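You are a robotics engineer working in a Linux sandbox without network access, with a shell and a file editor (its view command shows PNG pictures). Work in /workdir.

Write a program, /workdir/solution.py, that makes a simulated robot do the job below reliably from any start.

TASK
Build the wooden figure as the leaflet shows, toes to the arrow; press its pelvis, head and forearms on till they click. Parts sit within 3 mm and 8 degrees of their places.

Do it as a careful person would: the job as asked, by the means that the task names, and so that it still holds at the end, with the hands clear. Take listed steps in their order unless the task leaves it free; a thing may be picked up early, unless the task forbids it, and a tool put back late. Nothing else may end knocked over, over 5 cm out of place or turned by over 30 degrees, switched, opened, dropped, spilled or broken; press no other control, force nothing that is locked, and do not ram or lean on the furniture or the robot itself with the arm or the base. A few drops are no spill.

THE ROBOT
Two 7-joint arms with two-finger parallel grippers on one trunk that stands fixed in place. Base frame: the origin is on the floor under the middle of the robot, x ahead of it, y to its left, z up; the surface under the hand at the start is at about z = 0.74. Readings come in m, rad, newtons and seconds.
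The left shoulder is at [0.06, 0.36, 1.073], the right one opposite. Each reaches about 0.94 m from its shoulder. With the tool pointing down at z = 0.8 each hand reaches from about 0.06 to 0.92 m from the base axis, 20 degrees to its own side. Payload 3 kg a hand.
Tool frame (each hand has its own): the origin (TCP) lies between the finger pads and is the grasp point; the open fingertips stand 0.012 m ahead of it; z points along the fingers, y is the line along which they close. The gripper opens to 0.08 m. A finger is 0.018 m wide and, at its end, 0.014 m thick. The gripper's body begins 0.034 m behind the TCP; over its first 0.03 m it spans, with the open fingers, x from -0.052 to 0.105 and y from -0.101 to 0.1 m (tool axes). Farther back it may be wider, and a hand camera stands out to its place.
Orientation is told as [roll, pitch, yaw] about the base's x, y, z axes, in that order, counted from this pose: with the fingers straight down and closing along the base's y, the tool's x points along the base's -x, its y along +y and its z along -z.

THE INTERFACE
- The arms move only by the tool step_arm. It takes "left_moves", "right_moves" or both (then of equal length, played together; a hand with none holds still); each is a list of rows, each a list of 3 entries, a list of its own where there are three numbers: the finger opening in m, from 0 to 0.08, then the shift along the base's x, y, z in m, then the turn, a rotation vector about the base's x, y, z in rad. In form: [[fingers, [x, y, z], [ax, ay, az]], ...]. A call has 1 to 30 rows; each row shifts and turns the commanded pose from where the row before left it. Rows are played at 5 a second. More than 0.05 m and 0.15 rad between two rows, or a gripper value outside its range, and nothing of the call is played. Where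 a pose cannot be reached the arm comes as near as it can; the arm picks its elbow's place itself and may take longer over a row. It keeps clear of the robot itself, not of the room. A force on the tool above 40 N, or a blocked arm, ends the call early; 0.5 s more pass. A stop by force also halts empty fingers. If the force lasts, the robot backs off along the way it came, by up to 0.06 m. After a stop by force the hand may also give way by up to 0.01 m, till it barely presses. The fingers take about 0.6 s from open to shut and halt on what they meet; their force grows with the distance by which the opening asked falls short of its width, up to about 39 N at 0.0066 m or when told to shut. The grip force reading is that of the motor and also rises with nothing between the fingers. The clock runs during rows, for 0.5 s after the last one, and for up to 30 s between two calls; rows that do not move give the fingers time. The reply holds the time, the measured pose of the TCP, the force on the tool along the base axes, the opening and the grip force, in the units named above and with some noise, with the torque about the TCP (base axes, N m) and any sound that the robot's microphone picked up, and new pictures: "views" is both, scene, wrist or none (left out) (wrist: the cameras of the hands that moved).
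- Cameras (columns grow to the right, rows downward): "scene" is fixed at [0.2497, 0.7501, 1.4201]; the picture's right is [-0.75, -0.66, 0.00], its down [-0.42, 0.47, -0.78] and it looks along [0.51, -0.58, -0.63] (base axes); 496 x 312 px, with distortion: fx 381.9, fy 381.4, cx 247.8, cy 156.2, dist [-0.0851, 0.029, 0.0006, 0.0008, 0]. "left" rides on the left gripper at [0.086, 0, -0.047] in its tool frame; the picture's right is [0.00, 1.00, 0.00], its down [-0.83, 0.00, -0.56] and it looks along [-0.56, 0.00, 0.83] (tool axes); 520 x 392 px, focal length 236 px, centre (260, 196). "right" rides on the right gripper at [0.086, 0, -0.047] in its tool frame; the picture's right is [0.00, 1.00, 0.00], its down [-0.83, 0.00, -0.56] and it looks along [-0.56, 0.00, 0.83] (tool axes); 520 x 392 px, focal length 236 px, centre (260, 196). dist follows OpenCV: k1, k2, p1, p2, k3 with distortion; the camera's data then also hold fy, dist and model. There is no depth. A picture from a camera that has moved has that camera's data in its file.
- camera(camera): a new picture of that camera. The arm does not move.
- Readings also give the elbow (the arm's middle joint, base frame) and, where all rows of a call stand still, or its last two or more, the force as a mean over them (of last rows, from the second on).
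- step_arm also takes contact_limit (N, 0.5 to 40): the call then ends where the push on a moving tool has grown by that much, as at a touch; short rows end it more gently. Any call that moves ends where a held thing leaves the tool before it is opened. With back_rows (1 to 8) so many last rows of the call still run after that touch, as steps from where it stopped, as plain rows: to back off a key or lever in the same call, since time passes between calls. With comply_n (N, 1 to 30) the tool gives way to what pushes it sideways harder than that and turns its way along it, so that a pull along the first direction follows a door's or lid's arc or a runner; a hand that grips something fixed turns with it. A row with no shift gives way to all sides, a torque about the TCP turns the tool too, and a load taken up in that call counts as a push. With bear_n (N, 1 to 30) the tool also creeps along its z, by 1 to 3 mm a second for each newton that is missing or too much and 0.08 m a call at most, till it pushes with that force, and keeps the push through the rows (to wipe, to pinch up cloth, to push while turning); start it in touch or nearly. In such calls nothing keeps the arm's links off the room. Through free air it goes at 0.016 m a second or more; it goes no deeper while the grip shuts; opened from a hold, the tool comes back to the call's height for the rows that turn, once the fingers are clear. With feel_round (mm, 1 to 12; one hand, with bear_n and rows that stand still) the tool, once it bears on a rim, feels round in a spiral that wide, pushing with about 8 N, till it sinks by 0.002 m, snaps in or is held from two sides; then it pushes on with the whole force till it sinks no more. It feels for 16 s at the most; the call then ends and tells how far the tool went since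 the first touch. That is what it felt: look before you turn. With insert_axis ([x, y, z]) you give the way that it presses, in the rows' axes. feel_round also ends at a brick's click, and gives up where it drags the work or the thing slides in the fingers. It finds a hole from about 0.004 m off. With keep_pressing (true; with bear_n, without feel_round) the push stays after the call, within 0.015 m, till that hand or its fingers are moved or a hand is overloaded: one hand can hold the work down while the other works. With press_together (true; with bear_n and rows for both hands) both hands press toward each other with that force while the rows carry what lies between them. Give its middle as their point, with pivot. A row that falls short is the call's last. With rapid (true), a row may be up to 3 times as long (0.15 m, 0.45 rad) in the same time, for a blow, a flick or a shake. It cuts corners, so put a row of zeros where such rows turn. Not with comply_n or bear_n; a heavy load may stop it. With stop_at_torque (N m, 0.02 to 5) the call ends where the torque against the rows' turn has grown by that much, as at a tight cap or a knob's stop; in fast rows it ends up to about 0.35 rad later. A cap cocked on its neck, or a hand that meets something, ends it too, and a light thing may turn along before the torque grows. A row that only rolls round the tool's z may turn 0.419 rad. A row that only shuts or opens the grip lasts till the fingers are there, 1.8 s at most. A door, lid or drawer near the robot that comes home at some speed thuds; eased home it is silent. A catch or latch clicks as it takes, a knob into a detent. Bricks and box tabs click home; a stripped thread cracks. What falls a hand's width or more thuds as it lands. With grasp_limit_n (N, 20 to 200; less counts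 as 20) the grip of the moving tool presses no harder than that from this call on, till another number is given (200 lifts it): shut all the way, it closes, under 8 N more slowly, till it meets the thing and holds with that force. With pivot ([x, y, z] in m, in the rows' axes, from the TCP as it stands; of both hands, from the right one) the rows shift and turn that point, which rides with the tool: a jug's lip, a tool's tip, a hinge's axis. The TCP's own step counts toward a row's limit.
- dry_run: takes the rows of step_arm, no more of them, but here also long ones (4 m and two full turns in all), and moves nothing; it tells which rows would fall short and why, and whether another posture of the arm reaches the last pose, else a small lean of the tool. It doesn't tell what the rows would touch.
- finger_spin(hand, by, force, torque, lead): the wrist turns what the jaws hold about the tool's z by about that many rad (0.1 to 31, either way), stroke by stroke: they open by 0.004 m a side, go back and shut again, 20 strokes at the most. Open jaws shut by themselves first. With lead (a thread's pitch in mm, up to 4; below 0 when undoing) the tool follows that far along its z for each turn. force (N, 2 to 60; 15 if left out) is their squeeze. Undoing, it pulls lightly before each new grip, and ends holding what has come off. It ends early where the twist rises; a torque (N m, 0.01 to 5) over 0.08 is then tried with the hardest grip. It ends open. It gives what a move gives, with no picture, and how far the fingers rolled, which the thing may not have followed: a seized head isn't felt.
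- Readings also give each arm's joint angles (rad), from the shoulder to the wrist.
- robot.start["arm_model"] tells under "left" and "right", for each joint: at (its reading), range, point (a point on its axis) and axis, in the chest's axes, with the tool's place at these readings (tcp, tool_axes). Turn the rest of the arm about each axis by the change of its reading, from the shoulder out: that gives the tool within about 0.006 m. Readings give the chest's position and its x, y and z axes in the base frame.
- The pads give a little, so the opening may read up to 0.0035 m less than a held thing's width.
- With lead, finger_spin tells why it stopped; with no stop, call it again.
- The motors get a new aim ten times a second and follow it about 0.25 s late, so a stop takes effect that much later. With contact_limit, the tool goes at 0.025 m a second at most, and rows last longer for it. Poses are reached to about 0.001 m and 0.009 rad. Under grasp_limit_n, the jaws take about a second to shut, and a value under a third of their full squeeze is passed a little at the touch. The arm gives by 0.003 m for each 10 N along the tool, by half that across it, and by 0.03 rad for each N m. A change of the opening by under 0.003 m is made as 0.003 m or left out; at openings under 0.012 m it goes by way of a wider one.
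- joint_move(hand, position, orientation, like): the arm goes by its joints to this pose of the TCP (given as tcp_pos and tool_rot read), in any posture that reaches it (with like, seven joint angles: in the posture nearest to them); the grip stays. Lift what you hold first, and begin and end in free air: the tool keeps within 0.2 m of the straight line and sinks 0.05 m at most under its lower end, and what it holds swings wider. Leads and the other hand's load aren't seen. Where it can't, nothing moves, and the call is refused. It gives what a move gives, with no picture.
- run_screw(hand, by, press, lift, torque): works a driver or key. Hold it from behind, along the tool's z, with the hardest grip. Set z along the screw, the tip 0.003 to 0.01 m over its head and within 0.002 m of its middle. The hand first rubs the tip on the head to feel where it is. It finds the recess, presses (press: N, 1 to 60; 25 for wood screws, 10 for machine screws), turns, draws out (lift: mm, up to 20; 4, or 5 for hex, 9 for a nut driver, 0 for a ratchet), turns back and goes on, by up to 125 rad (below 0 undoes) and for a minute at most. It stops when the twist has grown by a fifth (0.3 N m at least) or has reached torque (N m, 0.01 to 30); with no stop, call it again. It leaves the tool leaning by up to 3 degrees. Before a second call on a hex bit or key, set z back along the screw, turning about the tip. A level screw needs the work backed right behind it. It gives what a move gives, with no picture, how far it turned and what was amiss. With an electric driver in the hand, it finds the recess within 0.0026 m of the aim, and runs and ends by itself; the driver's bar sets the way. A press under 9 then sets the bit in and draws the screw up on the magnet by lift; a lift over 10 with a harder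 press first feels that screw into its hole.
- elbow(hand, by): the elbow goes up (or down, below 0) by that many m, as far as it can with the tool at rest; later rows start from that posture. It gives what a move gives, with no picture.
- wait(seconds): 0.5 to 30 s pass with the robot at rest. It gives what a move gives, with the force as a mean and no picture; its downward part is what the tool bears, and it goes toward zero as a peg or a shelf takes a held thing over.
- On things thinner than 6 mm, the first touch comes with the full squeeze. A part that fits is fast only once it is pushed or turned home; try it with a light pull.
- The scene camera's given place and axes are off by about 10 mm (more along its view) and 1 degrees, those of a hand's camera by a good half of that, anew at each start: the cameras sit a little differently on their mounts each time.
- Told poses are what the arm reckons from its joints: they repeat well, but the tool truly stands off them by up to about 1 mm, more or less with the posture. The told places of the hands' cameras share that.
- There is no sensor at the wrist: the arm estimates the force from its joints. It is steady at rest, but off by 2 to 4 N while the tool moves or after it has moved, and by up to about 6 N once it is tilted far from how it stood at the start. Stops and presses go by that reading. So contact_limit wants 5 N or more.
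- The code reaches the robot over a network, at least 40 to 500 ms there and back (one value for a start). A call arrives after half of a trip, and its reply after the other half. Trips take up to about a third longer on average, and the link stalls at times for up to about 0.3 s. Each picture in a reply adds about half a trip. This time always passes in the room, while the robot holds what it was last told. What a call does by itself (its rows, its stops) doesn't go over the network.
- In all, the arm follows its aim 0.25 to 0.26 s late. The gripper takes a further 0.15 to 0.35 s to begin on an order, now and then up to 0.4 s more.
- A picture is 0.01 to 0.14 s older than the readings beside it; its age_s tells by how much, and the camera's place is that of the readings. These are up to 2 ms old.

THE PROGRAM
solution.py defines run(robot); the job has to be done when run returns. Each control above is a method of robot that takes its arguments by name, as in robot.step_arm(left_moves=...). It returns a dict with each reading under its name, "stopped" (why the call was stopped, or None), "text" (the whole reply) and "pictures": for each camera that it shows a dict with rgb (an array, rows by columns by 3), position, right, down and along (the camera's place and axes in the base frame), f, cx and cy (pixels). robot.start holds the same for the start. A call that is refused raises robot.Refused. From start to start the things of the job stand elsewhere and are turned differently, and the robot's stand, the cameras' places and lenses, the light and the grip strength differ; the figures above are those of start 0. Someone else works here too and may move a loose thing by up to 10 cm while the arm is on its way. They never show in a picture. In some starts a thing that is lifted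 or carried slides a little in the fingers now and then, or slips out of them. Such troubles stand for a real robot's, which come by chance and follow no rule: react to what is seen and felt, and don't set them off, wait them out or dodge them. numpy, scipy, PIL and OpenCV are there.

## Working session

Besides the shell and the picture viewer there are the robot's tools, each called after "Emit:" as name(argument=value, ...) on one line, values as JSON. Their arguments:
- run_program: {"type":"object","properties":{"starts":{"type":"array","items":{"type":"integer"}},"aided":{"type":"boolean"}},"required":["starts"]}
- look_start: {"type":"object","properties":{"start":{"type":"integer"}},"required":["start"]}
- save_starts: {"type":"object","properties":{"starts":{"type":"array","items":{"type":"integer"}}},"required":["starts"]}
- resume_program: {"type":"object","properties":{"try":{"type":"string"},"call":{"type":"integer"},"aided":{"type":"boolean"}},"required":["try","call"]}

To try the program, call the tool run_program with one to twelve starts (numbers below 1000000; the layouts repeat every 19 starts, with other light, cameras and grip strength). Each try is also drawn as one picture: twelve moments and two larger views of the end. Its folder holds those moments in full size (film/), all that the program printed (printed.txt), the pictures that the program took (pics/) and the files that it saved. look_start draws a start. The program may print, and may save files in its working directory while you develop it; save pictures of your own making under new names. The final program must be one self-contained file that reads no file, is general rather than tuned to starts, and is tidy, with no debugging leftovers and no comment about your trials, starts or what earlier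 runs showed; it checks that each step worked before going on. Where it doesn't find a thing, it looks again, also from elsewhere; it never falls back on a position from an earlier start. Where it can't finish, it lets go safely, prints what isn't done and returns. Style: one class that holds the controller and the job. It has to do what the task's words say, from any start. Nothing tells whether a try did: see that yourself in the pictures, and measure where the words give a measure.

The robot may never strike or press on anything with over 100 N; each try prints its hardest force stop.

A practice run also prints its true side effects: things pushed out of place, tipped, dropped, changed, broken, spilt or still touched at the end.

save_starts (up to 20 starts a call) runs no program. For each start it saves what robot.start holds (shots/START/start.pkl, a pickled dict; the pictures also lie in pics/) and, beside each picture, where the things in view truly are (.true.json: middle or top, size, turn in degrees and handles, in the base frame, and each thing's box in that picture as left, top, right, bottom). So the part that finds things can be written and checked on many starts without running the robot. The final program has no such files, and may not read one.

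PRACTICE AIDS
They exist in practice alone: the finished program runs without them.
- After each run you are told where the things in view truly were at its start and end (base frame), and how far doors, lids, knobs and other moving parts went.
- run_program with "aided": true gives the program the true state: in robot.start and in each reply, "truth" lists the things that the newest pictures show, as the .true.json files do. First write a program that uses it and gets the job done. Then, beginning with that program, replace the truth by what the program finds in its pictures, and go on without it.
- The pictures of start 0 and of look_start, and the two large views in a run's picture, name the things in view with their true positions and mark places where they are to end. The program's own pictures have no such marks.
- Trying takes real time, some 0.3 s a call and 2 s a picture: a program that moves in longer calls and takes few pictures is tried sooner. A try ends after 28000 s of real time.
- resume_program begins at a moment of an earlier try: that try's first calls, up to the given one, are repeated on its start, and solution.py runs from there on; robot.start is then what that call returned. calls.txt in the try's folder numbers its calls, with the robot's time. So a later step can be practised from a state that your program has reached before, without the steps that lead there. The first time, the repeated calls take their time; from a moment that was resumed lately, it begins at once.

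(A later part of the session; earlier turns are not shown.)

```bash
cd /workdir/dev; cat sight.py harness.py offline.py /tmp/d.py
```

```text
from find import *
from net import segment

# Views of the table's left half: where the camera is, the spot that it looks at, and the way that the fingers point.
SURVEY = [((0.40, 0.38, 1.07), (0.58, 0.38), (1, 0)), ((0.36, 0.12, 1.07), (0.50, 0.12), (1, 0.3)),
          ((0.58, 0.04, 1.12), (0.60, 0.28), (0.4, 1)), ((0.58, 0.12, 1.13), (0.74, 0.06), (1, -0.4)),
          ((0.70, 0.20, 1.11), (0.84, 0.10), (1, -0.8)), ((0.66, 0.34, 1.11), (0.79, 0.36), (1, 0.1)),
          ((0.56, 0.44, 1.10), (0.62, 0.24), (0.2, -1)), ((0.56, 0.28, 1.12), (0.52, 0.30), (1, 0.2))]


def middle_of(part):
    return apply(part.T, SHAPES[part.kind].middle)


class Sight(Motion):
    doubt, least = 0.75, 0.45
    in_doubt, searches = False, 0

    # ---- seeing ----

    def bodies(self, *ignored):
        """The pieces and poses of all known parts, standing or held."""
        held = [(part, self.tool(hand) @ part.grip) for hand, part in self.held.items() if part and part not in ignored]
        return [(SHAPES[part.kind].pieces, T) for part, T in [(part, part.T) for part in self.standing(*ignored)] + held]

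    def loose(self, *ignored):
        return [part for part in self.standing(*ignored) if not part.mounted]

    def look(self, hand, *goals, step=0.015, settling=False):
        """Take a picture, after a short move if there is a goal; what the hand holds is measured in it."""
        if goals:
            reply = self.slide(hand, *goals, step=step, views="wrist")
        else:
            reply = self.fingers(hand, self.opening[hand], 1, views="wrist")
        if reply["stopped"]:
            raise Stuck("the hand was stopped on its way")
        picture = reply["pictures"][hand]
        view = SimpleNamespace(rgb=picture["rgb"], maps=segment(picture["rgb"]), told=told_camera(picture), f=picture["f"],
                               centre=np.array([picture["cx"], picture["cy"]]) - 0.5, tool=self.tool(hand))
        view.T = nudged(view.told, self.mount_error[hand])
        view.hand = [(finger_pieces(self.width(hand)), view.tool)]
        part = self.held[hand]
        if part:
            self.measure_grip(hand, view, settling)
            view.hand.append((SHAPES[part.kind].pieces, view.tool @ part.grip))
        view.clear = clear_mask(view)
        return view

    def holds(self, hand):
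        return self.width(hand) > 0.45 * self.held[hand].width

    def measure_grip(self, hand, view, settling):
        """Find how the held part sits: it settles along the fingers as they shut, and may slide down or pivot later."""
        part = self.held[hand]
        if not self.holds(hand):
            raise Stuck(f"the {part.kind} has slipped out")
        others, down = self.bodies(part), Z if settling else unit(-view.tool[2, :3] * [1, 0, 1])
        axes = frame([0, 0, 0], down, Y)[:3, :3]
        slack = [0.0004, 0.0003, 0.0015] if settling else [0.0002, 0.0001, 0.0004]
        T, share, count = fit(part.kind, part.grip, [view], others, slack, [0.01, 0.004, 0.004], axes, 0.003, riding=True)
        if share < self.doubt:
            starts = [shifted(turn(Y, pivot) @ part.grip, drop * down) for drop in (0, -0.004, 0.005, 0.011) for pivot in (0, 0.25, -0.25)]
            roll = 0.15 if part.kind in ("knee", "waist", "head") else 0.015
            slid = max((fit(part.kind, start, [view], others, [0.001, 0.001, 0.004], [0.15, roll, roll], axes, 0.005, riding=True)
                        for start in starts), key=lambda result: result[1] ** 2 * result[2])
            if slid[1] > share + 0.12:
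                T, share, count = slid
        if share < self.least:
            raise Stuck(f"the {part.kind} doesn't sit in the fingers as it should")
        part.grip = T

    def overview(self, hand):
        """Views of the table's half on a hand's side; with each search they lie farther from the usual places."""
        views, mirror = [], np.array([1, HANDS[hand], 1])
        for eye, at, heading in SURVEY:
            stray = self.random.uniform(-1, 1, 3) * (0.008 + 0.015 * min(self.searches, 3))
            for aside in ((0, 0, 0), (-0.04, 0, 0.07), (-0.08, 0.03, 0.14)):
                goal = aimed((np.add(eye, aside) + stray) * mirror, (np.append(at, TABLE) + 2 * stray * [1, 1, 0]) * mirror,
                             np.append(heading, 0) * mirror)
                if self.gripper_room([goal], OPEN, self.obstacles())[0] > 0.025:
                    try:
                        self.travel(hand, goal)
                    except Stuck:
                        continue
                    self.opening[hand] = OPEN
                    views.append(self.look(hand))
                    break
        return views

    def explore(self):
        """Calibrate the hands' cameras and map the table."""
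        views = []
        for hand in HANDS:
            seen = self.overview(hand)
            self.mount_error[hand], misfit = calibrate(seen)
            if misfit > 0.001:
                seen += self.overview(hand)
                self.mount_error[hand], misfit = calibrate(seen)
            views += seen
        self.map_table(views)

    def map_table(self, views):
        (self.front, self.back, self.end), self.boards, easel = find_scenery(views)
        self.take_stock(views)
        taken = cKDTree(self.obstacles()[len(self.fixtures):, :2])
        pegs = [peg for peg in find_pegs(views, self.boards) if taken.query(peg[:2])[0] > 0.004]
        pegs += [part.T[:3, 3] for part in self.loose() if part.T[2, 2] > 0.99 and board_distance(self.boards, part.T[:3, 3]) < 0]
        self.fixtures = np.vstack([easel] + [block([x - 0.001, x + 0.001], [y - 0.001, y + 0.001], BOARD + np.array([0.003, 0.008]))
                                             for x, y, _ in pegs])

    def take_stock(self, views):
        """Find the figure and all loose parts anew."""
        T = find_base(views)
        if T is not None:
            if self.base.T is not None:
                self.move_figure(T @ inv(self.base.T))
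            self.base.T = T
        loose = [part for part in self.parts if not part.mounted]
        for part in loose:
            part.T = None
        for kind, T in find_parts(views, [part.kind for part in loose], self.level, (self.front, self.end), (self.back, 0.7), self.bodies()):
            next(part for part in loose if part.kind == kind and part.T is None).T = T

    def search(self):
        """Look over the whole table again."""
        self.take_stock([view for hand in HANDS for view in self.overview(hand)])
        self.in_doubt = False
        self.searches = self.searches + 1 if any(part.T is None for part in self.parts) else 0

    def views_of(self, point, count, elevation):
        """Pictures of a point on the figure from so many sides."""
        points, views = self.obstacles(), []
        tree, options = cKDTree(points), []
        for azimuth, rise in itertools.product(np.radians(np.arange(90, 271, 22.5)), (elevation, elevation + 0.3)):
            toward = np.array([np.cos(azimuth) * np.cos(rise), np.sin(azimuth) * np.cos(rise), np.sin(rise)])
            for sense in (1, -1):
                T = aimed(point + 0.19 * toward, point, sense * toward * [1, 1, 0])
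                if self.gripper_room([T], OPEN, points)[0] > 0.012:
                    options.append((toward, T, abs(azimuth - np.pi) + rise))
        choices = [[cost + extra + 0.5 * self.parked(hand), hand, toward, T, posture] for hand in HANDS if options
                   for (toward, T, extra), posture, cost in zip(options, *self.reach(hand, [[o[1]] for o in options], tree))]
        while len(views) < count:
            cost, hand, toward, T, posture = min(choices, key=lambda choice: choice[0], default=[np.inf] * 5)
            if not np.isfinite(cost):
                raise Stuck("there is no place to look from")
            self.travel(hand, T, posture)
            views.append(self.look(hand))
            choices = [choice for choice in choices if choice[1] == hand and choice[2] @ toward < 0.88]
        return views

    def move_figure(self, change):
        for part in self.parts:
            if part.mounted:
                part.T = change @ part.T

    def lose(self, part, why):
        """Give up what was believed about a part's place."""
        self.in_doubt = True
        if not part.mounted:
            part.T = None
        raise Stuck(f"the {part.kind} {why}")

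    def recognise(self, part, views):
        """Measure a loose part in close views; it may turn out to be of another kind, or to be gone."""
        others, kind = self.bodies(part), part.kind
        rivals = [p for p in self.parts if not p.mounted and p not in self.held.values()
                  and 0.55 < SHAPES[p.kind].volume / SHAPES[kind].volume < 1.8]
        found = identify(views, apply(part.T, SHAPES[kind].skin), {p.kind for p in rivals}, self.level, others, [(kind, part.T)])
        best = max(found, key=lambda k: found[k][0] * (1.03 if k == kind else 1), default=None)
        if best is not None:
            T, share, _ = fit(best, found[best][1], views, others, *leeway(found[best][1]), search=0.002)
        if best is None or share < 0.55:
            self.lose(part, "is not where it was")
        part.T = T
        if best != kind:
            next(p for p in rivals if p.kind == best).kind, part.kind = kind, best
            raise Stuck(f"what looked like the {kind} is the {best}")

    def measure_mounted(self, part, views, tip=None):
        """Measure the base or a mounted part in close views, most of all round a pin's tip (a point of the part)."""
        others = self.bodies(part, *self.held.values())
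        turn_slack = [0.002, 0.002, 0.05] if part is self.base else [0.01, 0.01, 0.06]
        T, share, count = fit(part.kind, part.T, views, others, [0.003, 0.003, 0.001], turn_slack, search=0.006)
        if share < 0.5 or count < 20:
            self.lose(part, "of the figure is not where it was")
        if tip is not None:
            T = fit(part.kind, T, views, others, 0.0005, 1e-4, search=0.0015, near=tip)[0]
        spin = turn(Z, gap(part.T, T)[1][2] * (part is self.base))
        self.move_figure(pose(apply(T, SHAPES[part.kind].middle) * [1, 1, 0]) @ spin @ pose(-middle_of(part) * [1, 1, 0]))
        part.T = T

    def sits(self, part, views):
        """Whether views show a mounted part where it should be."""
        axes = part.T[:3, :3]
        T, share, count = fit(part.kind, part.T, views, self.bodies(part), [0.0015, 0.0015, 0.002], [0.015, 0.015, 0.3], axes, 0.004)
        return share > 0.6 and count > 12 and np.linalg.norm(gap(part.T, T)[0]) < 0.004
"""dev wrapper: logs everything, saves views"""
import sys, time, pickle, traceback, builtins
import job, sight, find, motion
from job import *
np.set_printoptions(precision=1,suppress=True,linewidth=200)
NAMES={'figure base':'base','figure foot':'foot','figure shin':'shin','knee ball':'knee','figure thigh':'thigh','waist ball':'waist','figure chest':'chest','figure neck':'neck','upper arm':'upper arm','figure pelvis':'pelvis','figure head':'head','figure forearm':'forearm'}
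def log(*a):
    with open('out.txt','a') as f: builtins.print(*a,file=f)
mm=lambda v:np.asarray(v)*1000
def stuck_init(self,*a): Exception.__init__(self,*a); log('!! STUCK',*a,'@',traceback.extract_stack()[-2].name)
Stuck.__init__=stuck_init
_fit=sight.fit; LAST={}
def fit_spy(*a,**k): r=_fit(*a,**k); LAST['fit']=r; return r
sight.fit=job.fit=fit_spy
class Dev(Job):
    def __init__(s,robot):
        super().__init__(robot); s.n=0; s.nv=0; s.vf=open('views.pkl','wb'); s.t0=time.time()
    def call(s,control,**a):
        r=super().call(control,**a); s.n+=1
        ex=[l for l in r['text'].split('\n') if not l.startswith(('left_','right_','time','chest','stop')) and 'joints allow' not in l]
        hs=[h for h in HANDS if h+'_moves' in a or a.get('hand')==h]
        if r['stopped'] or ex or a.get('contact_limit',0)>20:
            log(f"   c{s.n} {control} lim={a.get('contact_limit')}",r['stopped'],ex,*[f"{h[0]} F{np.array(r[h+'_contact_force'])} p{mm(r[h+'_tcp_pos'])}" for h in hs])
        return r
    def look(s,hand,*g):
        LAST['view']=None
        try: return super().look(hand,*g)
        finally:
            p=s.state['pictures'].get(hand)
            if p is not None:
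                part=s.held[hand]; pickle.dump(dict(png=cv2.imencode('.png',p['rgb'])[1],told=told_camera(p),err=s.mount_error[hand],f=p['f'],centre=np.array([p['cx'],p['cy']])-0.5,tool=s.tool(hand),width=s.width(hand),side=hand,call=s.n,
                    held=(part.kind,part.grip) if part else None,bodies=[(q.kind,q.T) for q in s.standing()],boards=s.boards,truth=s.state.get('truth')),s.vf); s.vf.flush(); s.nv+=1
    def terr(s,part,T=None):
        T=part.T if T is None else T
        c=np.vstack([p.corners for p in SHAPES[part.kind].pieces]); c=apply(T,(c.min(0)+c.max(0))/2)
        ts=[t for t in s.state.get('truth') or [] if NAMES.get(t['name'])==part.kind]
        if not ts: return ''
        t=min(ts,key=lambda t:np.linalg.norm(c-t['centre'])); return f"err{mm(c-t['centre'])} tilt{np.degrees(np.arccos(T[2,2].clip(-1,1))):.0f}/{t['tilt']} yaw{np.degrees(np.arctan2(T[1,0],T[0,0])):.0f}/{t['yaw']:.0f}"
    def measure_grip(s,hand,view):
        p=s.held[hand]; g=p.grip; super().measure_grip(hand,view); m=SHAPES[p.kind].middle; d=mm(apply(p.grip,m)-apply(g,m)); a=np.degrees(gap(g,p.grip)[1])
        if abs(d).max()>0.35 or abs(a).max()>0.7 or LAST['fit'][1]<0.8: log(f'   v{s.nv} grip {p.kind} d{d} a{a} sh{LAST["fit"][1]:.2f}/{LAST["fit"][2]}',s.terr(p,view.tool@p.grip))
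    def measure_mounted(s,p,views):
        g=p.T
        try: super().measure_mounted(p,views)
        finally: log(f'   v{s.nv-1} carrier {p.kind} d{mm(p.T[:3,3]-g[:3,3])} a{np.degrees(gap(g,p.T)[1])} sh{LAST["fit"][1]:.2f}/{LAST["fit"][2]}',s.terr(p))
    def recognise(s,p,views):
        g=p.T; super().recognise(p,views); m=SHAPES[p.kind].middle; log(f'   v{s.nv-1} see {p.kind} d{mm(apply(p.T,m)-apply(g,m))} sh{LAST["fit"][1]:.2f}/{LAST["fit"][2]}',s.terr(p))
    def take_stock(s,views):
        super().take_stock(views); log(f'v{s.nv} stock missing',[p.kind for p in s.parts if p.T is None],'lying',[p.kind for p in s.standing() if p.T[2,2]<0.95 and not p.mounted])
    def explore(s):
        super().explore(); log('scene',np.round([s.front,s.back,s.end],2).tolist(),len(s.boards),*[mm(e) for e in s.mount_error.values()])
        pickle.dump({k:getattr(s,k) for k in ('parts','boards','fixtures','front','back','end','mount_error')}|{'start':{k:v for k,v in s.robot.start.items() if k!='pictures'}},open('scene.pkl','wb'))
    def pick(s,plan):
        g=plan.grasp; log(f'c{s.n} t{s.state["time"]:.0f}/{time.time()-s.t0:.0f} pick {plan.part.kind} {plan.hand} at{mm(plan.part.T[:3,3])} tilt{np.degrees(np.arccos(-g.tool[2,2].clip(-1,1))):.0f} open{mm(g.opening-g.width):.0f} cost{plan.cost:.1f}'); super().pick(plan)
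    def put_down(s,hand,goals):
        p=s.held[hand]; super().put_down(hand,goals); log(f'   put {p.kind} at{mm(p.T[:3,3])} z{p.T[2,2]:.2f}')
    def over_seat(s,hand,seat):
        r=super().over_seat(hand,seat); log(f'   v{s.nv-1} c{s.n} over seat {mm(r)} pin{mm(seat.pin):.0f} F{np.array(s.state[hand+"_contact_force"])}'); return r
    def foot_angle(s,foot,seat):
        a=super().foot_angle(foot,seat); log(f'   v{s.nv-1} foot angle {np.degrees(a):.1f} sh{LAST["fit"][1]:.2f}',s.terr(foot)); return a
def run(robot):
    d=Dev(robot)
    try: d.build(); builtins.print('done',d.n,d.nv,d.state['time'])
    except Exception as e: log(traceback.format_exc()[-900:]); builtins.print('failed',repr(e))
class Boot(Dev):
    """data collection: trusts priors and truth where the net is not trained yet"""
    doubt=least=-1
    def measure_grip(s,hand,view):
        p=s.held[hand]; g=p.grip; super().measure_grip(hand,view)
        if LAST['fit'][1]<0.85: p.grip=g
    def measure_mounted(s,p,views):
        try: super().measure_mounted(p,views)
        except Stuck:
            s.figure_in_doubt=False
            if p.kind=='base' and sum(q.mounted for q in s.parts)<2: raise
    def foot_angle(s,foot,seat):
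        super().foot_angle(foot,seat); home=seat.carrier.T@seat.at; best=None
        for t in s.state['truth']:
            if t['name']=='figure foot':
                T=pose(home[:3,3])@turn(Z,np.radians(t['yaw'])); e=np.linalg.norm(apply(T,[0,-0.0125,0.0075])-t['centre'])
                if best is None or e<best[0]: best=(e,T)
        foot.T=best[1]; a=gap(home,foot.T)[1][2]; log(f'      true {np.degrees(a):.1f} e{mm(best[0]):.1f}'); return a
def boot(robot):
    global Dev
    Dev=Boot; run(robot)
"""kinematic dry run of the whole job on stored scenes: offline.py 'layouts' [jitter seed]"""
import sys,pickle,time,os,glob,traceback
import job,sight
from job import *
np.set_printoptions(precision=2,suppress=True,linewidth=200)
def make_scenes():
    import data; from collect import unpack
    for d in data.RUNS:
        n=int(d.split('start')[1])%19; f=f'/workdir/scenes/{n}.pkl'
        if os.path.exists(f): continue
        old=not os.path.exists(d+'/data.pkl'); st=pickle.load(open(d+('/log.pkl' if old else '/data.pkl'),'rb'))[0]
        st={k:v for k,v in st.items() if k not in('pictures','truth')}
        V=[v for v in data.load(d)[0] if v.survey]; data.seg(V,'/workdir/dev/net.pkl'); j=Job(SimpleNamespace(start=st)); j.map_table(V)
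        print(n,[p.kind for p in j.parts if p.T is None],[p.kind for p in j.standing() if p.T[2,2]<0.95],np.round([j.front,j.back,j.end],2),flush=True)
        pickle.dump({'start':st,'T':[p.T for p in j.parts],**{k:getattr(j,k) for k in('boards','fixtures','front','back','end')}},open(f,'wb'))
class Off(Job):
    def __init__(s,sc,verbose):
        super().__init__(SimpleNamespace(start=sc['start'],Refused=KeyError)); s.n=0; s.out=[]; s.verbose=verbose; s.expect=0
        for k in('boards','fixtures','front','back','end'): setattr(s,k,sc[k])
        for p,T in zip(s.parts,sc['T']): p.T=T
    def say(s,*a):
        s.out.append(' '.join(map(str,a)))
        if s.verbose: print(*a,flush=True)
    def put(s,h,T,q):
        q,met=settle(s.arms[h],T[None],np.array(q)[None],10,margin=0.03,pull=0.0)
        if not met[0]: s.say('!unreach',h)
        s.state.update({h+'_tcp_pos':T[:3,3],h+'_tool_rot':euler(T[:3,:3]),h+'_joint angles':q[0]})
    def call(s,c,**a):
        s.n+=1
        if c=='joint_move': s.put(a['hand'],pose(a['position'],Rotation.from_euler('xyz',a['orientation']).as_matrix()@TOOL_DOWN),a['like'])
        for h in HANDS:
            if h+'_moves' in a:
                T=s.tool(h); assert len(a[h+'_moves'])<=30
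                for w,d,r in a[h+'_moves']:
                    assert np.linalg.norm(d)<=0.05 and np.linalg.norm(r)<=0.15
                    T=pose(T[:3,3]+d,Rotation.from_rotvec(r).as_matrix()@T[:3,:3])
                s.put(h,T,s.joints(h)); s.state[h+'_grip_width']=w or (s.held[h].width if s.held[h] else s.expect)
        return {'stopped':None,'text':'click click'}
    def look(s,h,*g,**k): return s.slide(h,*g) if g else s.fingers(h,s.opening[h],1)
    def recognise(s,*a): pass
    def measure_mounted(s,*a): pass
    def sits(s,*a): return True
    def explore(s): pass
    def search(s): s.in_doubt=False
    def press(s,seats):
        for t in seats.values(): t.fast=True
    def foot_angle(s,seat):
        s.views_of(apply(home_of(seat),[0,-0.01,0.008]),2,0.9); return seat.side*gap(home_of(seat),seat.part.T)[1][2]
    def nudge(s,seat,a,b): super().nudge(seat,a,b); seat.part.T=home_of(seat)@turn(Z,seat.side*b)
    def grip(s,p):
        s.expect=p.grasp.width
        if s.verbose: print(f'{s.n} grip {p.part.kind} {p.hand} {p.part.T[:3,3]} w{s.expect} tilt{np.degrees(np.arccos(-p.grasp.tool[2,2].clip(-1,1))):.0f} cost{p.cost:.1f}',flush=True)
        super().grip(p)
    def set_aside(s,p):
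        r=super().set_aside(p); s.say('aside' if r else 'NOASIDE',p.kind); return r
def main():
    job.fit=lambda k,T,*a,**kw:(T,1,100)
    for n in eval(sys.argv[1]):
        o=Off(pickle.load(open(f'/workdir/scenes/{n}.pkl','rb')),'-v' in sys.argv); t=time.time()
        Stuck.__init__=lambda self,*a:(Exception.__init__(self,*a),o.say('!!',*a))[0]
        o.persist=lambda step,*a:Job.persist(o,step,*a,tries=2)
        try: o.build(); r='ok'
        except Stuck: r='FAIL '+o.steps()[o.step][0]
        print(n,r,o.n,f'{time.time()-t:.0f}s site{o.site[:2]}','; '.join(o.out)[:400],flush=True)
if __name__=='__main__':
    os.makedirs('/workdir/scenes',exist_ok=True)
    make_scenes() if sys.argv[1]=='make' else main()
import sys; sys.path.insert(0,'/workdir/dev')
from offline import *
job.fit=lambda k,T,*a,**kw:(T,1,100)
o=Off(pickle.load(open(f'/workdir/scenes/{sys.argv[1]}.pkl','rb')),False); o.persist=lambda step,*a:Job.persist(o,step,*a,tries=1)
try: o.build()
except Stuck as e: print(e)
print('site',o.site,'base',o.base.T[:2,3],o.front,o.back,o.end)
for p in o.loose():
  if p.kind==sys.argv[2]:
    print(p.kind,middle_of(p),p.T[:3,2],[(q.kind,1000*(middle_of(q)-middle_of(p))[:2]) for q in o.loose(p) if np.linalg.norm(middle_of(q)-middle_of(p))<0.13]); pts=o.obstacles(p); tree=cKDTree(pts)
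    G=o.grasps(p,pts); print(len(G),len(o.grasps(p,o.fixtures)),len(o.free_spots(p)))
    for g in sorted(G,key=lambda g:g.cost)[:6]:
        vp=o.viewpoints(g.tool,OPEN,o.obstacles())
        print(g.width,g.tool[:3,2],g.tool[:3,0],bool(vp),[o.reach(h,[(vp or [])+[g.tool]],tree)[1][0].round(1) for h in HANDS],[np.isfinite(postures(o.arms[h],g.tool[None])[1]).any() for h in HANDS],[bool(o.placing(h,p.kind,g.grip,g.width,o.free_spots(p),pts,tree)) for h in HANDS])
    line=p.T[:3,0]; point=apply(p.T,[0,0,0.015])
    for s in (1,-1):
      for t in (0,18,-18,35,-35,50,-50):
        T=frame(point,line[2]*line-Z,np.cross(Z,s*line))@turn(Y,np.radians(t))
        print(s,t,T[:3,2],*[1000*o.gripper_room([backed(T,b) for b in (0,.02,.045)],0.068,P) for P in (o.fixtures,apply(p.T,SHAPES[p.kind].skin),pts)],[np.isfinite(postures(o.arms[h],T[None])[1]).any()*1 for h in HANDS])
```

```bash
cd /workdir/dev; sed -n 1,270p job.py
```

```text
from sight import *

HOVER = 0.025
LIFT = 0.045
ROUND = ("shin", "knee", "thigh", "waist", "neck", "head", "upper arm")
CLICKING = ("pelvis", "head", "forearm")
# Where each part is gripped: the point and the width in mm, the line of closing (None: any across the part), a cost.
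GRIPS = {
    "base": [((0, 0, 166), 32, X, 0)],
    "foot": [((0, 0, 8), 18, X, 0), ((0, -12.5, 5), 45, Y, 2), ((0, 0, 7.5), 15, Z, 2)],
    "shin": [((0, 0, 42), 20, None, 0), ((0, 0, 30), 19, None, 1), ((0, 0, 29), 58, Z, 3)],
    "knee": [((0, 0, 7), 18, None, 0), ((0, 0, 7), 14, Z, 3)],
    "thigh": [((0, 0, 44), 24, None, 0), ((0, 0, 32), 23, None, 1), ((0, 0, 29), 58, Z, 3)],
    "pelvis": [((0, 0, 15), 52, X, 0), ((0, 0, 15), 29, Y, 1), ((14, 0, 16), 32, Z, 3), ((-14, 0, 16), 32, Z, 3)],
    "waist": [((0, 0, 8.5), 26, None, 0), ((0, 0, 8.5), 17, Z, 3)],
    "chest": [((0, 0, 41), 32, Y, 0), ((0, 0, 30), 32, Y, 1), ((0, 0, 16), 49, X, 1), ((0, 0, 25), 50, Z, 3)],
    "neck": [((0, 0, 6), 17, None, 0), ((0, 0, 6), 12, Z, 3)],
    "head": [((0, 0, 22), 29, None, 0), ((0, 0, 20.5), 41, Z, 3)],
    "upper arm": [((0, 0, 31), 17, None, 0), ((0, 0, 20), 18, None, 0.2), ((0, 0, 30.5), 61, Z, 3)],
    "forearm": [((0, 0, 55), 8.5, Y, 0), ((0, 0, 28), 12.5, None, 1.5)],
}


def figure_seats():
    """The parts' places in the leaflet's order: each on a pin of its carrier, with its pose there and the pin's length."""
    seats = {"base": SimpleNamespace(name="base", kind="base", part=None)}

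    def add(kind, hand, carrier, at, pin):
        name, side = f"{hand} {kind}".strip(), -HANDS.get(hand, 0)
        spins = np.radians(np.arange(0, 360, 30) if kind in ROUND else side * np.array([35, 50, 65]) if kind == "foot" else [0, 180])
        seats[name] = SimpleNamespace(name=name, kind=kind, hand=hand, side=side, carrier=seats[carrier], pin=pin / 1000,
                                      at=pose(at[:3, 3] / 1000, at[:3, :3]), spins=spins, part=None, fast=kind not in CLICKING)

    for (kind, z), hand in itertools.product((("foot", 22), ("shin", 37), ("knee", 95), ("thigh", 109)), HANDS):
        add(kind, hand, "base", pose([-14 * HANDS[hand], 0, z]), 184 - z)
    add("pelvis", "", "base", pose([0, 0, 167]), 17)
    for kind, z in (("waist", 32), ("chest", 49), ("neck", 99), ("head", 111)):
        add(kind, "", "pelvis", pose([0, 0, z]), 127 - z)
    for hand in HANDS:
        add("upper arm", hand, "chest", shoulder(-HANDS[hand]) @ pose([0, 0, 9]), 18.5)
    for hand in HANDS:
        add("forearm", hand, hand + " upper arm", pose([0, 0, 50.8]), 10.2)
    return seats


def home_of(seat):
    return seat.carrier.part.T @ seat.at


def goals_of(seat):
    """The poses in which a part may end on a seat, each with the heights over it at which it may be let go."""
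    depths = [seat.pin] if seat.kind in CLICKING else [seat.pin - 0.001, seat.pin - 0.004, 0.07, 0.055, 0.04, 0.03, 0.02]
    heights = [seat.pin - depth for depth in depths if depth <= min(seat.pin, 0.08)]
    return [SimpleNamespace(T=home_of(seat) @ turn(Z, spin), axis=home_of(seat)[:3, 2], spin=spin, hover=seat.pin + HOVER,
                            heights=heights, cost=0.0) for spin in seat.spins]


def facing(place):
    """The base's pose at a place, with its arrow toward the robot."""
    return pose(place) @ turn(Z, -np.pi / 2)


def behind(places, site, spread):
    """Whether places lie behind a site, as the robot sees it, and no farther than spread to its side."""
    return (places[..., 0] > site[0] - 0.05) & (abs(places[..., 1] - site[1]) < spread)


def table_goal(T, cost):
    return SimpleNamespace(T=T, axis=Z, hover=0.035, heights=[0.0], cost=cost)


class Job(Sight):
    def __init__(self, robot):
        super().__init__(robot)
        self.seats = figure_seats()
        self.seats["base"].part = self.base
        self.site = None

    # ---- planning ----

    def viewpoints(self, T, opening, points, load=None):
        """Two tool poses behind T, some way apart, from which to look at what lies before it; or None."""
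        poses = [T @ pose([0, aside, -0.06]) for aside in (0, 0.04, -0.04, 0.06, -0.06)]
        free = self.gripper_room(poses, opening, points) > 0.005
        if load:
            tree, skin = load
            free &= [tree.query(apply(T, skin), distance_upper_bound=0.02)[0].min() > 0.008 for T in poses]
        return next(([poses[a], poses[b]] for a, b in ((1, 2), (3, 0), (4, 0)) if free[[0, a, b]].all()), None)

    def grasps(self, part, points):
        """The ways in which the gripper fits round a part where it stands."""
        points, grasps = np.vstack([points, apply(part.T, SHAPES[part.kind].skin)]), []
        for point, width, line, cost in GRIPS[part.kind]:
            point, width = apply(part.T, np.array(point) / 1000), width / 1000
            if line is not None:
                lines = [part.T[:3, :3] @ line * side for side in (1, -1)]
            elif abs(part.T[2, 2]) > 0.95:
                lines = [unit(np.cross(part.T[:3, 2], turn(Z, k * np.pi / 6)[:3, 0])) for k in range(12)]
            else:
                lines = [unit(np.cross(part.T[:3, 2], Z)) * side for side in (1, -1)]
            tilts = [0, 18, -18, 35, -35, 50, -50] + [70, -70, 90, -90] * (part.mounted and part is not self.base)
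            for line, tilt in itertools.product([line for line in lines if abs(line[2]) < 0.45], np.radians(tilts)):
                T = frame(point, line[2] * line - Z, np.cross(Z, line)) @ turn(Y, tilt)
                for spare in (0.016, 0.008):
                    tips = apply(T, np.vstack([block(*box.T) for box in gripper_boxes(width + spare)[:4]]))
                    back = max((self.level(tips) + 0.0012 - tips[:, 2]).max(), 0) / max(-T[2, 2], 0.1)
                    tool = backed(T, back)
                    room = -1 if back > 0.0098 else self.gripper_room([backed(tool, by) for by in (0, 0.02, 0.045)], width + spare, points).min()
                    if room > 0.002:
                        lean = np.arccos(np.clip(-tool[:3, 2] @ part.T[:3, 2], -1, 1)) if part.mounted else abs(tilt)
                        grasps.append(SimpleNamespace(tool=tool, grip=inv(tool) @ part.T, width=width, opening=width + spare,
                                                      cost=cost + lean + 30 * back + 60 * (0.016 - spare) + 100 * max(0.006 - room, 0)))
                        break
        return grasps

    def placing(self, hand, kind, grip, width, goals, points, tree):
        """The best way for a hand with this grip on a part to bring it to one of the goals, or None."""
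        ways, chains, load = [], [], (tree, apply(grip, SHAPES[kind].skin[::5]))
        for goal in goals:
            final = goal.T @ inv(grip)
            hover = shifted(final, goal.hover * goal.axis)
            if final[2, 2] > 0.45 or self.gripper_room([hover], width + 0.008, points)[0] < 0.006:
                continue
            for height in goal.heights:
                end = shifted(final, height * goal.axis)
                room = self.gripper_room([end, shifted(end, 0.012 * goal.axis), backed(end, 0.03), backed(end, 0.06)], width + 0.008, points).min()
                if room > 0.002:
                    viewpoints = self.viewpoints(hover, width, points, load)
                    if viewpoints:
                        ways.append(SimpleNamespace(goal=goal, height=height, hover=hover, viewpoints=viewpoints,
                                                    cost=goal.cost + 5 * (height - goal.heights[0]) + 100 * max(0.007 - room, 0)))
                        chains.append(viewpoints + [hover, end, backed(end, 0.06)])
                    break
        if ways:
            for way, posture, cost in zip(ways, *self.reach(hand, chains, tree)):
                way.posture, way.cost = posture, way.cost + cost
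        return min((way for way in ways if np.isfinite(way.cost)), key=lambda way: way.cost, default=None)

    def plan(self, part, goals, hands=HANDS, ignored=()):
        """The best hand and grasp to bring a part to one of the goals (with none: to press it where it is), or None."""
        points = self.obstacles(part, *ignored)
        tree, best, grasps = cKDTree(points), None, []
        around = self.obstacles(*ignored)
        for grasp in self.grasps(part, points):
            grasp.viewpoints = self.viewpoints(grasp.tool, OPEN, around)
            grasp.after = shifted(grasp.tool, -0.008 * part.T[:3, 2] if goals is None else LIFT * Z)
            if grasp.viewpoints and self.gripper_room([grasp.after], grasp.width, points)[0] > 0.001:
                grasps.append(grasp)
        for hand in hands if grasps else ():
            starts, costs = self.reach(hand, [grasp.viewpoints + [grasp.tool, grasp.after] for grasp in grasps], tree)
            costs, ways = costs + [grasp.cost for grasp in grasps] - HANDS[hand] * part.T[1, 3], {}
            for k in np.argsort(costs):
                if costs[k] + 0.2 >= (best.cost if best else np.inf):
                    break
                grasp = grasps[k]
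                key = tuple(np.round(grasp.grip[:3, 2 * (part.kind in ROUND):] * 300).ravel())
                if key not in ways:
                    ways[key] = SimpleNamespace(cost=0.0) if goals is None else self.placing(
                        hand, part.kind, grasp.grip, grasp.width, goals, points, tree)
                if ways[key] and costs[k] + ways[key].cost < (best.cost if best else np.inf):
                    best = SimpleNamespace(part=part, hand=hand, grasp=grasp, posture=starts[k], cost=costs[k] + ways[key].cost)
        return best

    def free_spots(self, part):
        """Goals for putting a part down where the table is clear and both hands can reach; as it is held, if need be."""
        places = block(np.arange(max(self.front + 0.05, 0.4), 0.8, 0.02), np.arange(-0.4, 0.4, 0.02), [TABLE])
        room = np.minimum(cKDTree(self.obstacles(part)[:, :2]).query(places[:, :2])[0], board_distance(self.boards, places) + 0.02)
        cost = abs(places[:, 1]) + 0.7 * abs(places[:, 0] - 0.55) + 6 * np.maximum(0.085 - room, 0)
        cost[(room < 0.045) | (np.linalg.norm(places - self.site, axis=1) < 0.14) | behind(places, self.site, 0.17)] = np.inf
        rests = {"pelvis": [(Y, 0), (-Y, 0)], "foot": [(Z, 0), (X, 2), (-X, 2)], "chest": [(Z, 0), (Y, 2), (-Y, 2)]}
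        goals = []
        while np.isfinite(cost.min()) and len(goals) < 48:
            place, price = places[cost.argmin()], 5 * cost.min()
            poses = [(resting(part.kind, upward, k * np.pi / 4, place), extra)
                     for upward, extra in rests.get(part.kind, [(Z, 0), (Y, 2), (-Y, 2)]) for k in range(8)]
            if part in self.held.values():
                depth = max(apply(part.grip, SHAPES[part.kind].skin)[:, 2].max(), 0.014)
                poses += [(frame(place + depth * Z, -Z, turn(Z, k * np.pi / 2)[:3, 0]) @ part.grip, 6) for k in range(4)]
            goals += [table_goal(T, price + extra) for T, extra in poses]
            cost[np.linalg.norm(places - place, axis=1) < 0.09] = np.inf
        return goals

    # ---- handling ----

    def views_from(self, hand, way):
        """Two pictures, from the viewpoints of a grasp or a placing."""
        self.travel(hand, way.viewpoints[0], way.posture)
        return [self.look(hand), self.look(hand, way.viewpoints[1])]

    def grip(self, plan):
        """Look at the part closely and grip it as planned."""
        hand, part, grasp = plan.hand, plan.part, plan.grasp
        self.opening[hand], grasp.posture = OPEN, plan.posture
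        views = self.views_from(hand, grasp)
        if part.mounted:
            self.measure_mounted(part, views)
        else:
            self.recognise(part, views)
        near = [g for g in self.grasps(part, self.obstacles(part)) if g.width == grasp.width
                and np.linalg.norm(gap(g.tool, grasp.tool)[1]) < 0.25 and np.linalg.norm(gap(g.tool, grasp.tool)[0]) < 0.025]
        if not near:
            raise Stuck(f"the {part.kind} lies otherwise than it seemed")
        grasp = min(near, key=lambda g: np.linalg.norm(g.grip[:3, 3] - grasp.grip[:3, 3]))
        self.opening[hand], self.way_out[hand] = grasp.opening, backed(grasp.tool, 0.06)
        self.slide(hand, backed(grasp.tool, 0.06), backed(grasp.tool, 0.04))
        if self.slide(hand, grasp.tool, step=0.005, contact_limit=7)["stopped"]:
            raise Stuck(f"the fingers met something on their way to the {part.kind}")
        self.fingers(hand, 0.0, 1)
        if not -0.005 < self.width(hand) - grasp.width < 0.003:
            self.fingers(hand, grasp.opening)
            raise Stuck(f"the fingers didn't close on the {part.kind}")
        part.grip = shifted(grasp.grip, (inv(self.tool(hand)) @ grasp.tool)[:3, 3] * [1, 0, 1])
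        part.width, self.held[hand] = grasp.width, part

    def pick(self, plan):
        self.grip(plan)
        self.way_out[plan.hand] = shifted(self.tool(plan.hand), LIFT * Z)
        self.look(plan.hand, self.way_out[plan.hand], step=0.008, settling=True)
        self.way_out[plan.hand] = None

    def way_to(self, hand, goals):
        part, points = self.held[hand], self.obstacles()
        way = self.placing(hand, part.kind, part.grip, part.width, goals, points, cKDTree(points))
        if way is None:
            raise Stuck(f"the {part.kind} can't be brought to its place in this grip")
        return way

    def let_go(self, hand):
        """Open the fingers and draw back; gives a picture from there."""
        part, self.held[hand] = self.held[hand], None
        self.way_out[hand] = backed(self.tool(hand), 0.06)
        self.fingers(hand, part.width + 0.008, 4)
        view = self.look(hand, self.way_out[hand], step=0.01)
        self.way_out[hand] = None
        return view

    def put_down(self, hand, goals):
        part, way = self.held[hand], self.way_to(hand, goals)
        self.travel(hand, way.viewpoints[0], way.posture)
        self.look(hand, way.hover)
        self.way_out[hand], rest = way.hover, way.goal.T @ inv(part.grip)
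        if self.slide(hand, shifted(rest, 0.005 * Z), step=0.005, contact_limit=8)["stopped"]:
            self.in_doubt = True
            raise Stuck(f"something is in the way under the {part.kind}")
        self.slide(hand, shifted(rest, -0.0005 * Z), step=0.0012, contact_limit=6)
        self.look(hand)
        if part.mounted:
            self.move_figure(way.goal.T @ inv(part.T))
        part.T = way.goal.T
        view = self.let_go(hand)
        part.T, share, _ = fit(part.kind, part.T, [view], self.bodies(part), *leeway(part.T))
        if share < 0.5:
            self.lose(part, "didn't stay where it was put")

    def set_aside(self, part):
        """Move a part to a free spot, if a hand can."""
        plan = self.plan(part, self.free_spots(part))
        if plan:
            self.pick(plan)
            self.put_down(plan.hand, self.free_spots(part))
        return plan is not None

    def clear_round(self, part, goals):
        """Move away a loose part that keeps the gripper from this one."""
        near = sorted(self.loose(part), key=lambda p: np.linalg.norm(middle_of(p) - middle_of(part)))[:4]
        return any(self.plan(part, goals, HANDS, blockers) and any(self.set_aside(blocker) for blocker in blockers)
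                   for blockers in [[p] for p in near] + [near])

    def fetch(self, seat):
        """Take a part into a hand in such a way that it can go on the seat; gives the hand."""
```

```bash
cd /workdir/dev; sed -n 271,530p job.py
```

```text
        for _ in range(4):
            parts = [part for part in self.loose() if part.kind == seat.kind]
            plans = [plan for plan in (self.plan(part, goals_of(seat)) for part in parts) if plan]
            if plans:
                plan = min(plans, key=lambda plan: plan.cost)
                self.pick(plan)
                return plan.hand
            if not any(self.set_aside(part) or self.clear_round(part, self.free_spots(part)) for part in parts):
                break
        self.in_doubt = True
        raise Stuck(f"no {seat.kind} can be taken")

    def empty_hands(self):
        """Draw the hands out of tight places and put down what they hold."""
        for hand, part in self.held.items():
            if part:
                self.fingers(hand, 0.0, 1)
                gone = not self.holds(hand)
                if gone or part.mounted and part is not self.base:
                    self.held[hand] = None
                    self.fingers(hand, part.width + 0.008, 4)
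                if gone:
                    part.T, self.in_doubt = part.T if part.mounted else None, True
            if self.way_out[hand] is not None:
                self.slide(hand, self.way_out[hand], step=0.005, contact_limit=20)
                self.way_out[hand] = None
        for hand, part in self.held.items():
            if part:
                self.put_down(hand, [table_goal(part.T, 0.0)] if part is self.base else self.free_spots(part))

    def persist(self, step, *arguments, tries=8):
        """Do a step; after each mishap empty the hands, find what has gone astray, and try again."""
        for attempt in range(tries):
            try:
                self.empty_hands()
                if self.in_doubt:
                    self.search()
                return step(*arguments)
            except Stuck:
                if attempt == tries - 1:
                    raise

    # ---- the figure ----

    def crowds(self, part, site):
        """Whether a loose part would be under the base at a site, or too near the figure to be gripped."""
        slim = part.kind in ROUND and abs(part.T[2, 2]) > 0.95
        return np.linalg.norm((middle_of(part) - site)[:2]) < (0.095 if slim else 0.125)

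    def shut_off(self, part):
        """Whether the figure, once it has grown as far as this part, would keep both arms from it."""
        poses, seats = {"base": facing(self.site)}, list(self.seats.values())
        seats = seats[:max(k for k, seat in enumerate(seats) if seat.kind == part.kind) + 1]
        for seat in seats[1:]:
            poses[seat.name] = poses[seat.carrier.name] @ seat.at
        points = np.vstack([self.fixtures] + [apply(poses[seat.name], SHAPES[seat.kind].skin) for seat in seats if seat.kind != part.kind])
        tree, chains = cKDTree(points), []
        for grasp in sorted(self.grasps(part, points), key=lambda grasp: grasp.cost)[:24]:
            viewpoints = self.viewpoints(grasp.tool, OPEN, points)
            chains += [viewpoints + [grasp.tool]] if viewpoints else []
        return not any(np.isfinite(self.reach(hand, chains, tree)[1]).sum() > 1 for hand in HANDS if chains)

    def base_places(self, width):
        places = block(np.arange(self.front + 0.08, 0.76, 0.01), np.arange(-width, width, 0.01), [TABLE])
        return places[board_distance(self.boards, places) > 0.073]

    def move_base(self, place):
        """Stand the base at a place with its arrow toward the robot, if a hand can."""
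        goals = [table_goal(facing(place), 0.0)]
        shift, twist = gap(self.base.T, goals[0].T)
        if np.linalg.norm(shift) < 0.01 and abs(twist[2]) < 0.1:
            return True
        plan = self.plan(self.base, goals) or self.clear_round(self.base, goals) and self.plan(self.base, goals)
        if plan:
            self.pick(plan)
            self.put_down(plan.hand, goals)
        return bool(plan)

    def make_way(self, part):
        """Move the base to where it doesn't keep the arms from a part."""
        places, stood = self.base_places(0.45), self.base.T
        places = places[cKDTree(self.obstacles(self.base)[:, :2]).query(places[:, :2])[0] > 0.078]
        while len(places):
            place = places[np.linalg.norm(places - self.site, axis=1).argmin()]
            self.base.T = facing(place)
            helps = self.plan(part, self.free_spots(part))
            self.base.T = stood
            if helps and self.move_base(place):
                return True
            places = places[np.linalg.norm(places - place, axis=1) > 0.07]
        return False

    def set_base(self):
        """Clear a site where both hands can work, and stand the base there."""
        if self.base.T is None:
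            self.lose(self.base, "can't be found")
        if self.site is None:
            self.site = min(self.base_places(0.15), default=self.base.T[:3, 3], key=lambda place: 2 * abs(place[0] - 0.6) + 3 * abs(place[1])
                            + 0.06 * sum(self.crowds(part, place) or behind(middle_of(part), place, 0.07) for part in self.loose()))
        for part in sorted(self.loose(), key=lambda part: part.T[0, 3]):
            if self.crowds(part, self.site) or behind(middle_of(part), self.site, 0.25) and self.shut_off(part):
                if not (self.set_aside(part) or (self.clear_round(part, self.free_spots(part)) or self.make_way(part)) and self.set_aside(part)):
                    raise Stuck(f"the {part.kind} can't be moved out of the way")
        if not self.move_base(self.site):
            raise Stuck("the base can't be moved")

    def tool_over(self, hand, seat, height, aside=(0, 0)):
        """The tool pose that holds its part so high over the seat."""
        return home_of(seat) @ pose([*aside, height]) @ turn(Z, seat.spin) @ inv(self.held[hand].grip)

    def over_seat(self, hand, seat):
        """Where the held part's hole is, seen from its seat."""
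        return (inv(home_of(seat)) @ self.tool(hand) @ self.held[hand].grip)[:3, 3]

    def thread(self, hand, seat):
        """Slip the held part over the tip of its pin and on as far as the hand may go, feeling for the hole if need be."""
        way, carrier, tip = self.way_to(hand, goals_of(seat)), seat.carrier.part, apply(seat.at, seat.pin * Z)
        seat.spin, views = way.goal.spin, self.views_from(hand, way)
        deepest = max(way.height, 0.004) if seat.kind in CLICKING else way.height
        self.measure_mounted(carrier, views)
        for aside in 0.0012 * np.array([(0, 0), (0, 0), (1, 0), (-1, 0), (0, 1), (0, -1)]):
            self.way_out[hand] = self.tool_over(hand, seat, way.goal.hover)
            self.measure_mounted(carrier, views + [self.look(hand, self.tool_over(hand, seat, seat.pin + 0.014))], tip)
            self.slide(hand, self.tool_over(hand, seat, seat.pin + 0.003, aside), step=0.005)
            stopped = self.slide(hand, self.tool_over(hand, seat, seat.pin - 0.006, aside), step=0.0012, contact_limit=6)["stopped"]
            if not stopped and deepest < seat.pin - 0.007:
                self.slide(hand, self.tool_over(hand, seat, deepest), step=0.005, contact_limit=8)
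            self.look(hand)
            *off, height = self.over_seat(hand, seat)
            if np.hypot(*off) < 0.003 and height < seat.pin - 0.0045:
                return
            self.slide(hand, self.tool_over(hand, seat, seat.pin + 0.014), step=0.005)
            views = [self.look(hand, T) for T in way.viewpoints]
        raise Stuck(f"the {seat.kind} doesn't go on its pin")

    def press(self, seats):
        """Press what the hands hold onto its seats, all at once and harder each time, till the clicks are heard."""
        clicks, starts = 0, {hand: self.tool(hand) for hand in seats}
        for force in (14, 24, 34):
            moves = {hand + "_moves": [[0.0, list(-0.0007 * home_of(seat)[:3, 2]), [0, 0, 0]]] * 24 for hand, seat in seats.items()}
            clicks += self.call("step_arm", **moves, contact_limit=force)["text"].count("click")
            if clicks >= sum(not seat.fast for seat in seats.values()):
                for seat in seats.values():
                    seat.fast = True
                return

    def mount(self, seat):
        """Put a part on its seat, and see that it sits there."""
        if seat.part is None:
            hand = self.fetch(seat)
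            part = self.held[hand]
            self.thread(hand, seat)
            if seat.kind in ("pelvis", "head"):
                self.press({hand: seat})
            seat.part, part.mounted, part.T = part, True, home_of(seat) @ turn(Z, seat.spin * (seat.kind == "foot"))
            if self.sits(part, [self.let_go(hand)]):
                return
        part = seat.part
        if not self.sits(part, self.views_of(middle_of(part), 2, 0.5)):
            seat.part, part.mounted, seat.fast = None, False, seat.kind not in CLICKING
            self.lose(part, "doesn't sit on its pin")

    def fasten(self, *seats):
        """Grip parts that sit loosely and press them home; the two forearms at once, so that the figure doesn't tip."""
        if all(seat.fast for seat in seats):
            return
        hands = {}
        for seat in seats:
            plan = self.plan(seat.part, None, [seat.hand] if seat.hand else HANDS)
            if not plan:
                raise Stuck(f"the {seat.name} can't be reached")
            self.grip(plan)
            hands[plan.hand] = seat
        self.press(hands)
        for hand in hands:
            self.fingers(hand, self.held[hand].width + 0.008, 4)
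        for hand in hands:
            self.let_go(hand)
        if not all(seat.fast for seat in seats):
            raise Stuck(f"the {seats[0].kind} doesn't click")

    def foot_angle(self, seat):
        """Look at a foot on its rod and tell by how much its toes are turned outward."""
        foot, middle = seat.part, apply(home_of(seat), [0, -0.01, 0.008])
        views = self.views_of(middle, 2, 0.9)
        self.measure_mounted(self.base, views)
        home, others = home_of(seat), self.bodies(foot)
        gain = judge(views, middle, 0.055, 0.0015, others)
        T = max((home @ turn(Z, angle) for angle in np.arange(0, 2 * np.pi, 0.12)), key=lambda T: gain("foot", T))
        foot.T, share, _ = fit("foot", T, views, others, 0.0007, [0.003, 0.003, 0.1], search=0.003)
        return (seat.side * gap(home, foot.T)[1][2] + 1.2) % (2 * np.pi) - 1.2

    def nudge(self, seat, start, end):
        """Turn a foot on its rod with a fingertip against its side or, where there is no room, on its instep."""
        points, side, way = self.obstacles(seat.part), seat.side, np.sign(start - end)
        tree, choices = cKDTree(points), []
        for on_top, opening, tilt, flip in itertools.product((False, True), (0.03, 0.06), (0.3, 0.5), (1, -1)):
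            reach = opening / 2 + 0.007
            place = [side * reach, -0.022, 0.0101] if on_top else [side * way * (reach + 0.017), -0.028, 0.0025 + 0.009 * np.sin(tilt)]
            touch = backed(frame(place, [0, np.sin(tilt), -np.cos(tilt)], flip * Y), 0.012)
            angles = np.linspace(start, end - 0.35 * way, 4) if on_top else np.linspace(start + 0.2 * way, end, 4)
            arc = [home_of(seat) @ turn(Z, side * angle) @ touch for angle in angles]
            chain = [backed(arc[0], 0.05), *arc, backed(arc[-1], 0.05)]
            room = self.gripper_room(chain, opening, points).min()
            for hand in HANDS if room > 0.002 else ():
                (posture,), (cost,) = self.reach(hand, [chain], tree)
                choices.append((cost + 9 * on_top + 0.5 * self.parked(hand) - 50 * room, hand, posture, chain, opening, on_top))
        cost, hand, posture, chain, opening, on_top = min(choices, key=lambda choice: choice[0], default=[np.inf] * 6)
        if not np.isfinite(cost):
            raise Stuck(f"the {seat.name} can't be reached")
        self.travel(hand, chain[0], posture)
        self.fingers(hand, opening, 1)
        self.way_out[hand] = chain[0]
        if self.slide(hand, backed(chain[1], 0.004 * on_top), step=0.005, contact_limit=7)["stopped"]:
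            raise Stuck(f"a finger met something on its way to the {seat.name}")
        self.way_out[hand] = chain[-1]
        self.slide(hand, *[backed(T, -0.0012 * on_top) for T in chain[1:-1]], step=0.004)
        self.slide(hand, shifted(chain[-2], 0.002 * side * way * home_of(seat)[:3, 0] * (not on_top)), chain[-1], step=0.008)
        self.way_out[hand] = None

    def square(self, seat):
        """Turn a foot till its toes point the arrow's way."""
        aim, angle = 0.02, self.foot_angle(seat)
        for _ in range(6):
            if abs(angle) < 0.06:
                return
            end = max(aim, angle - 1.2) if angle > 0 else 0.0
            self.nudge(seat, angle, end)
            before, angle = angle, self.foot_angle(seat)
            if end == aim and before > 0 and abs(angle) < 0.2:
                aim += 0.01 - angle
        raise Stuck(f"the {seat.name} doesn't turn to the arrow")

    def steps(self):
        """What is to be done, in order: (words, method, seats)."""
        feet, forearms = [[self.seats[f"{hand} {kind}"] for hand in HANDS] for kind in ("foot", "forearm")]
        squaring = [(f"turn the {seat.name} to the arrow", self.square, [seat]) for seat in feet]
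        steps = [("stand the base in reach", self.set_base, [])]
        for seat in list(self.seats.values())[1:]:
            steps += squaring * (seat.kind == "pelvis") + [(f"put the {seat.name} on", self.mount, [seat])]
            steps += [step for step in squaring if step[2][0] is seat]
            if seat.kind in ("pelvis", "head"):
                steps.append((f"press the {seat.name} home", self.fasten, [seat]))
        return steps + [("press the forearms home", self.fasten, forearms)]

    def build(self, first=0):
        if not first:
            self.explore()
            self.in_doubt = any(part.T is None for part in self.parts)
        for self.step, (words, method, seats) in list(enumerate(self.steps()))[first:]:
            self.persist(method, *seats)
        for hand in HANDS:
            self.park(hand)
```

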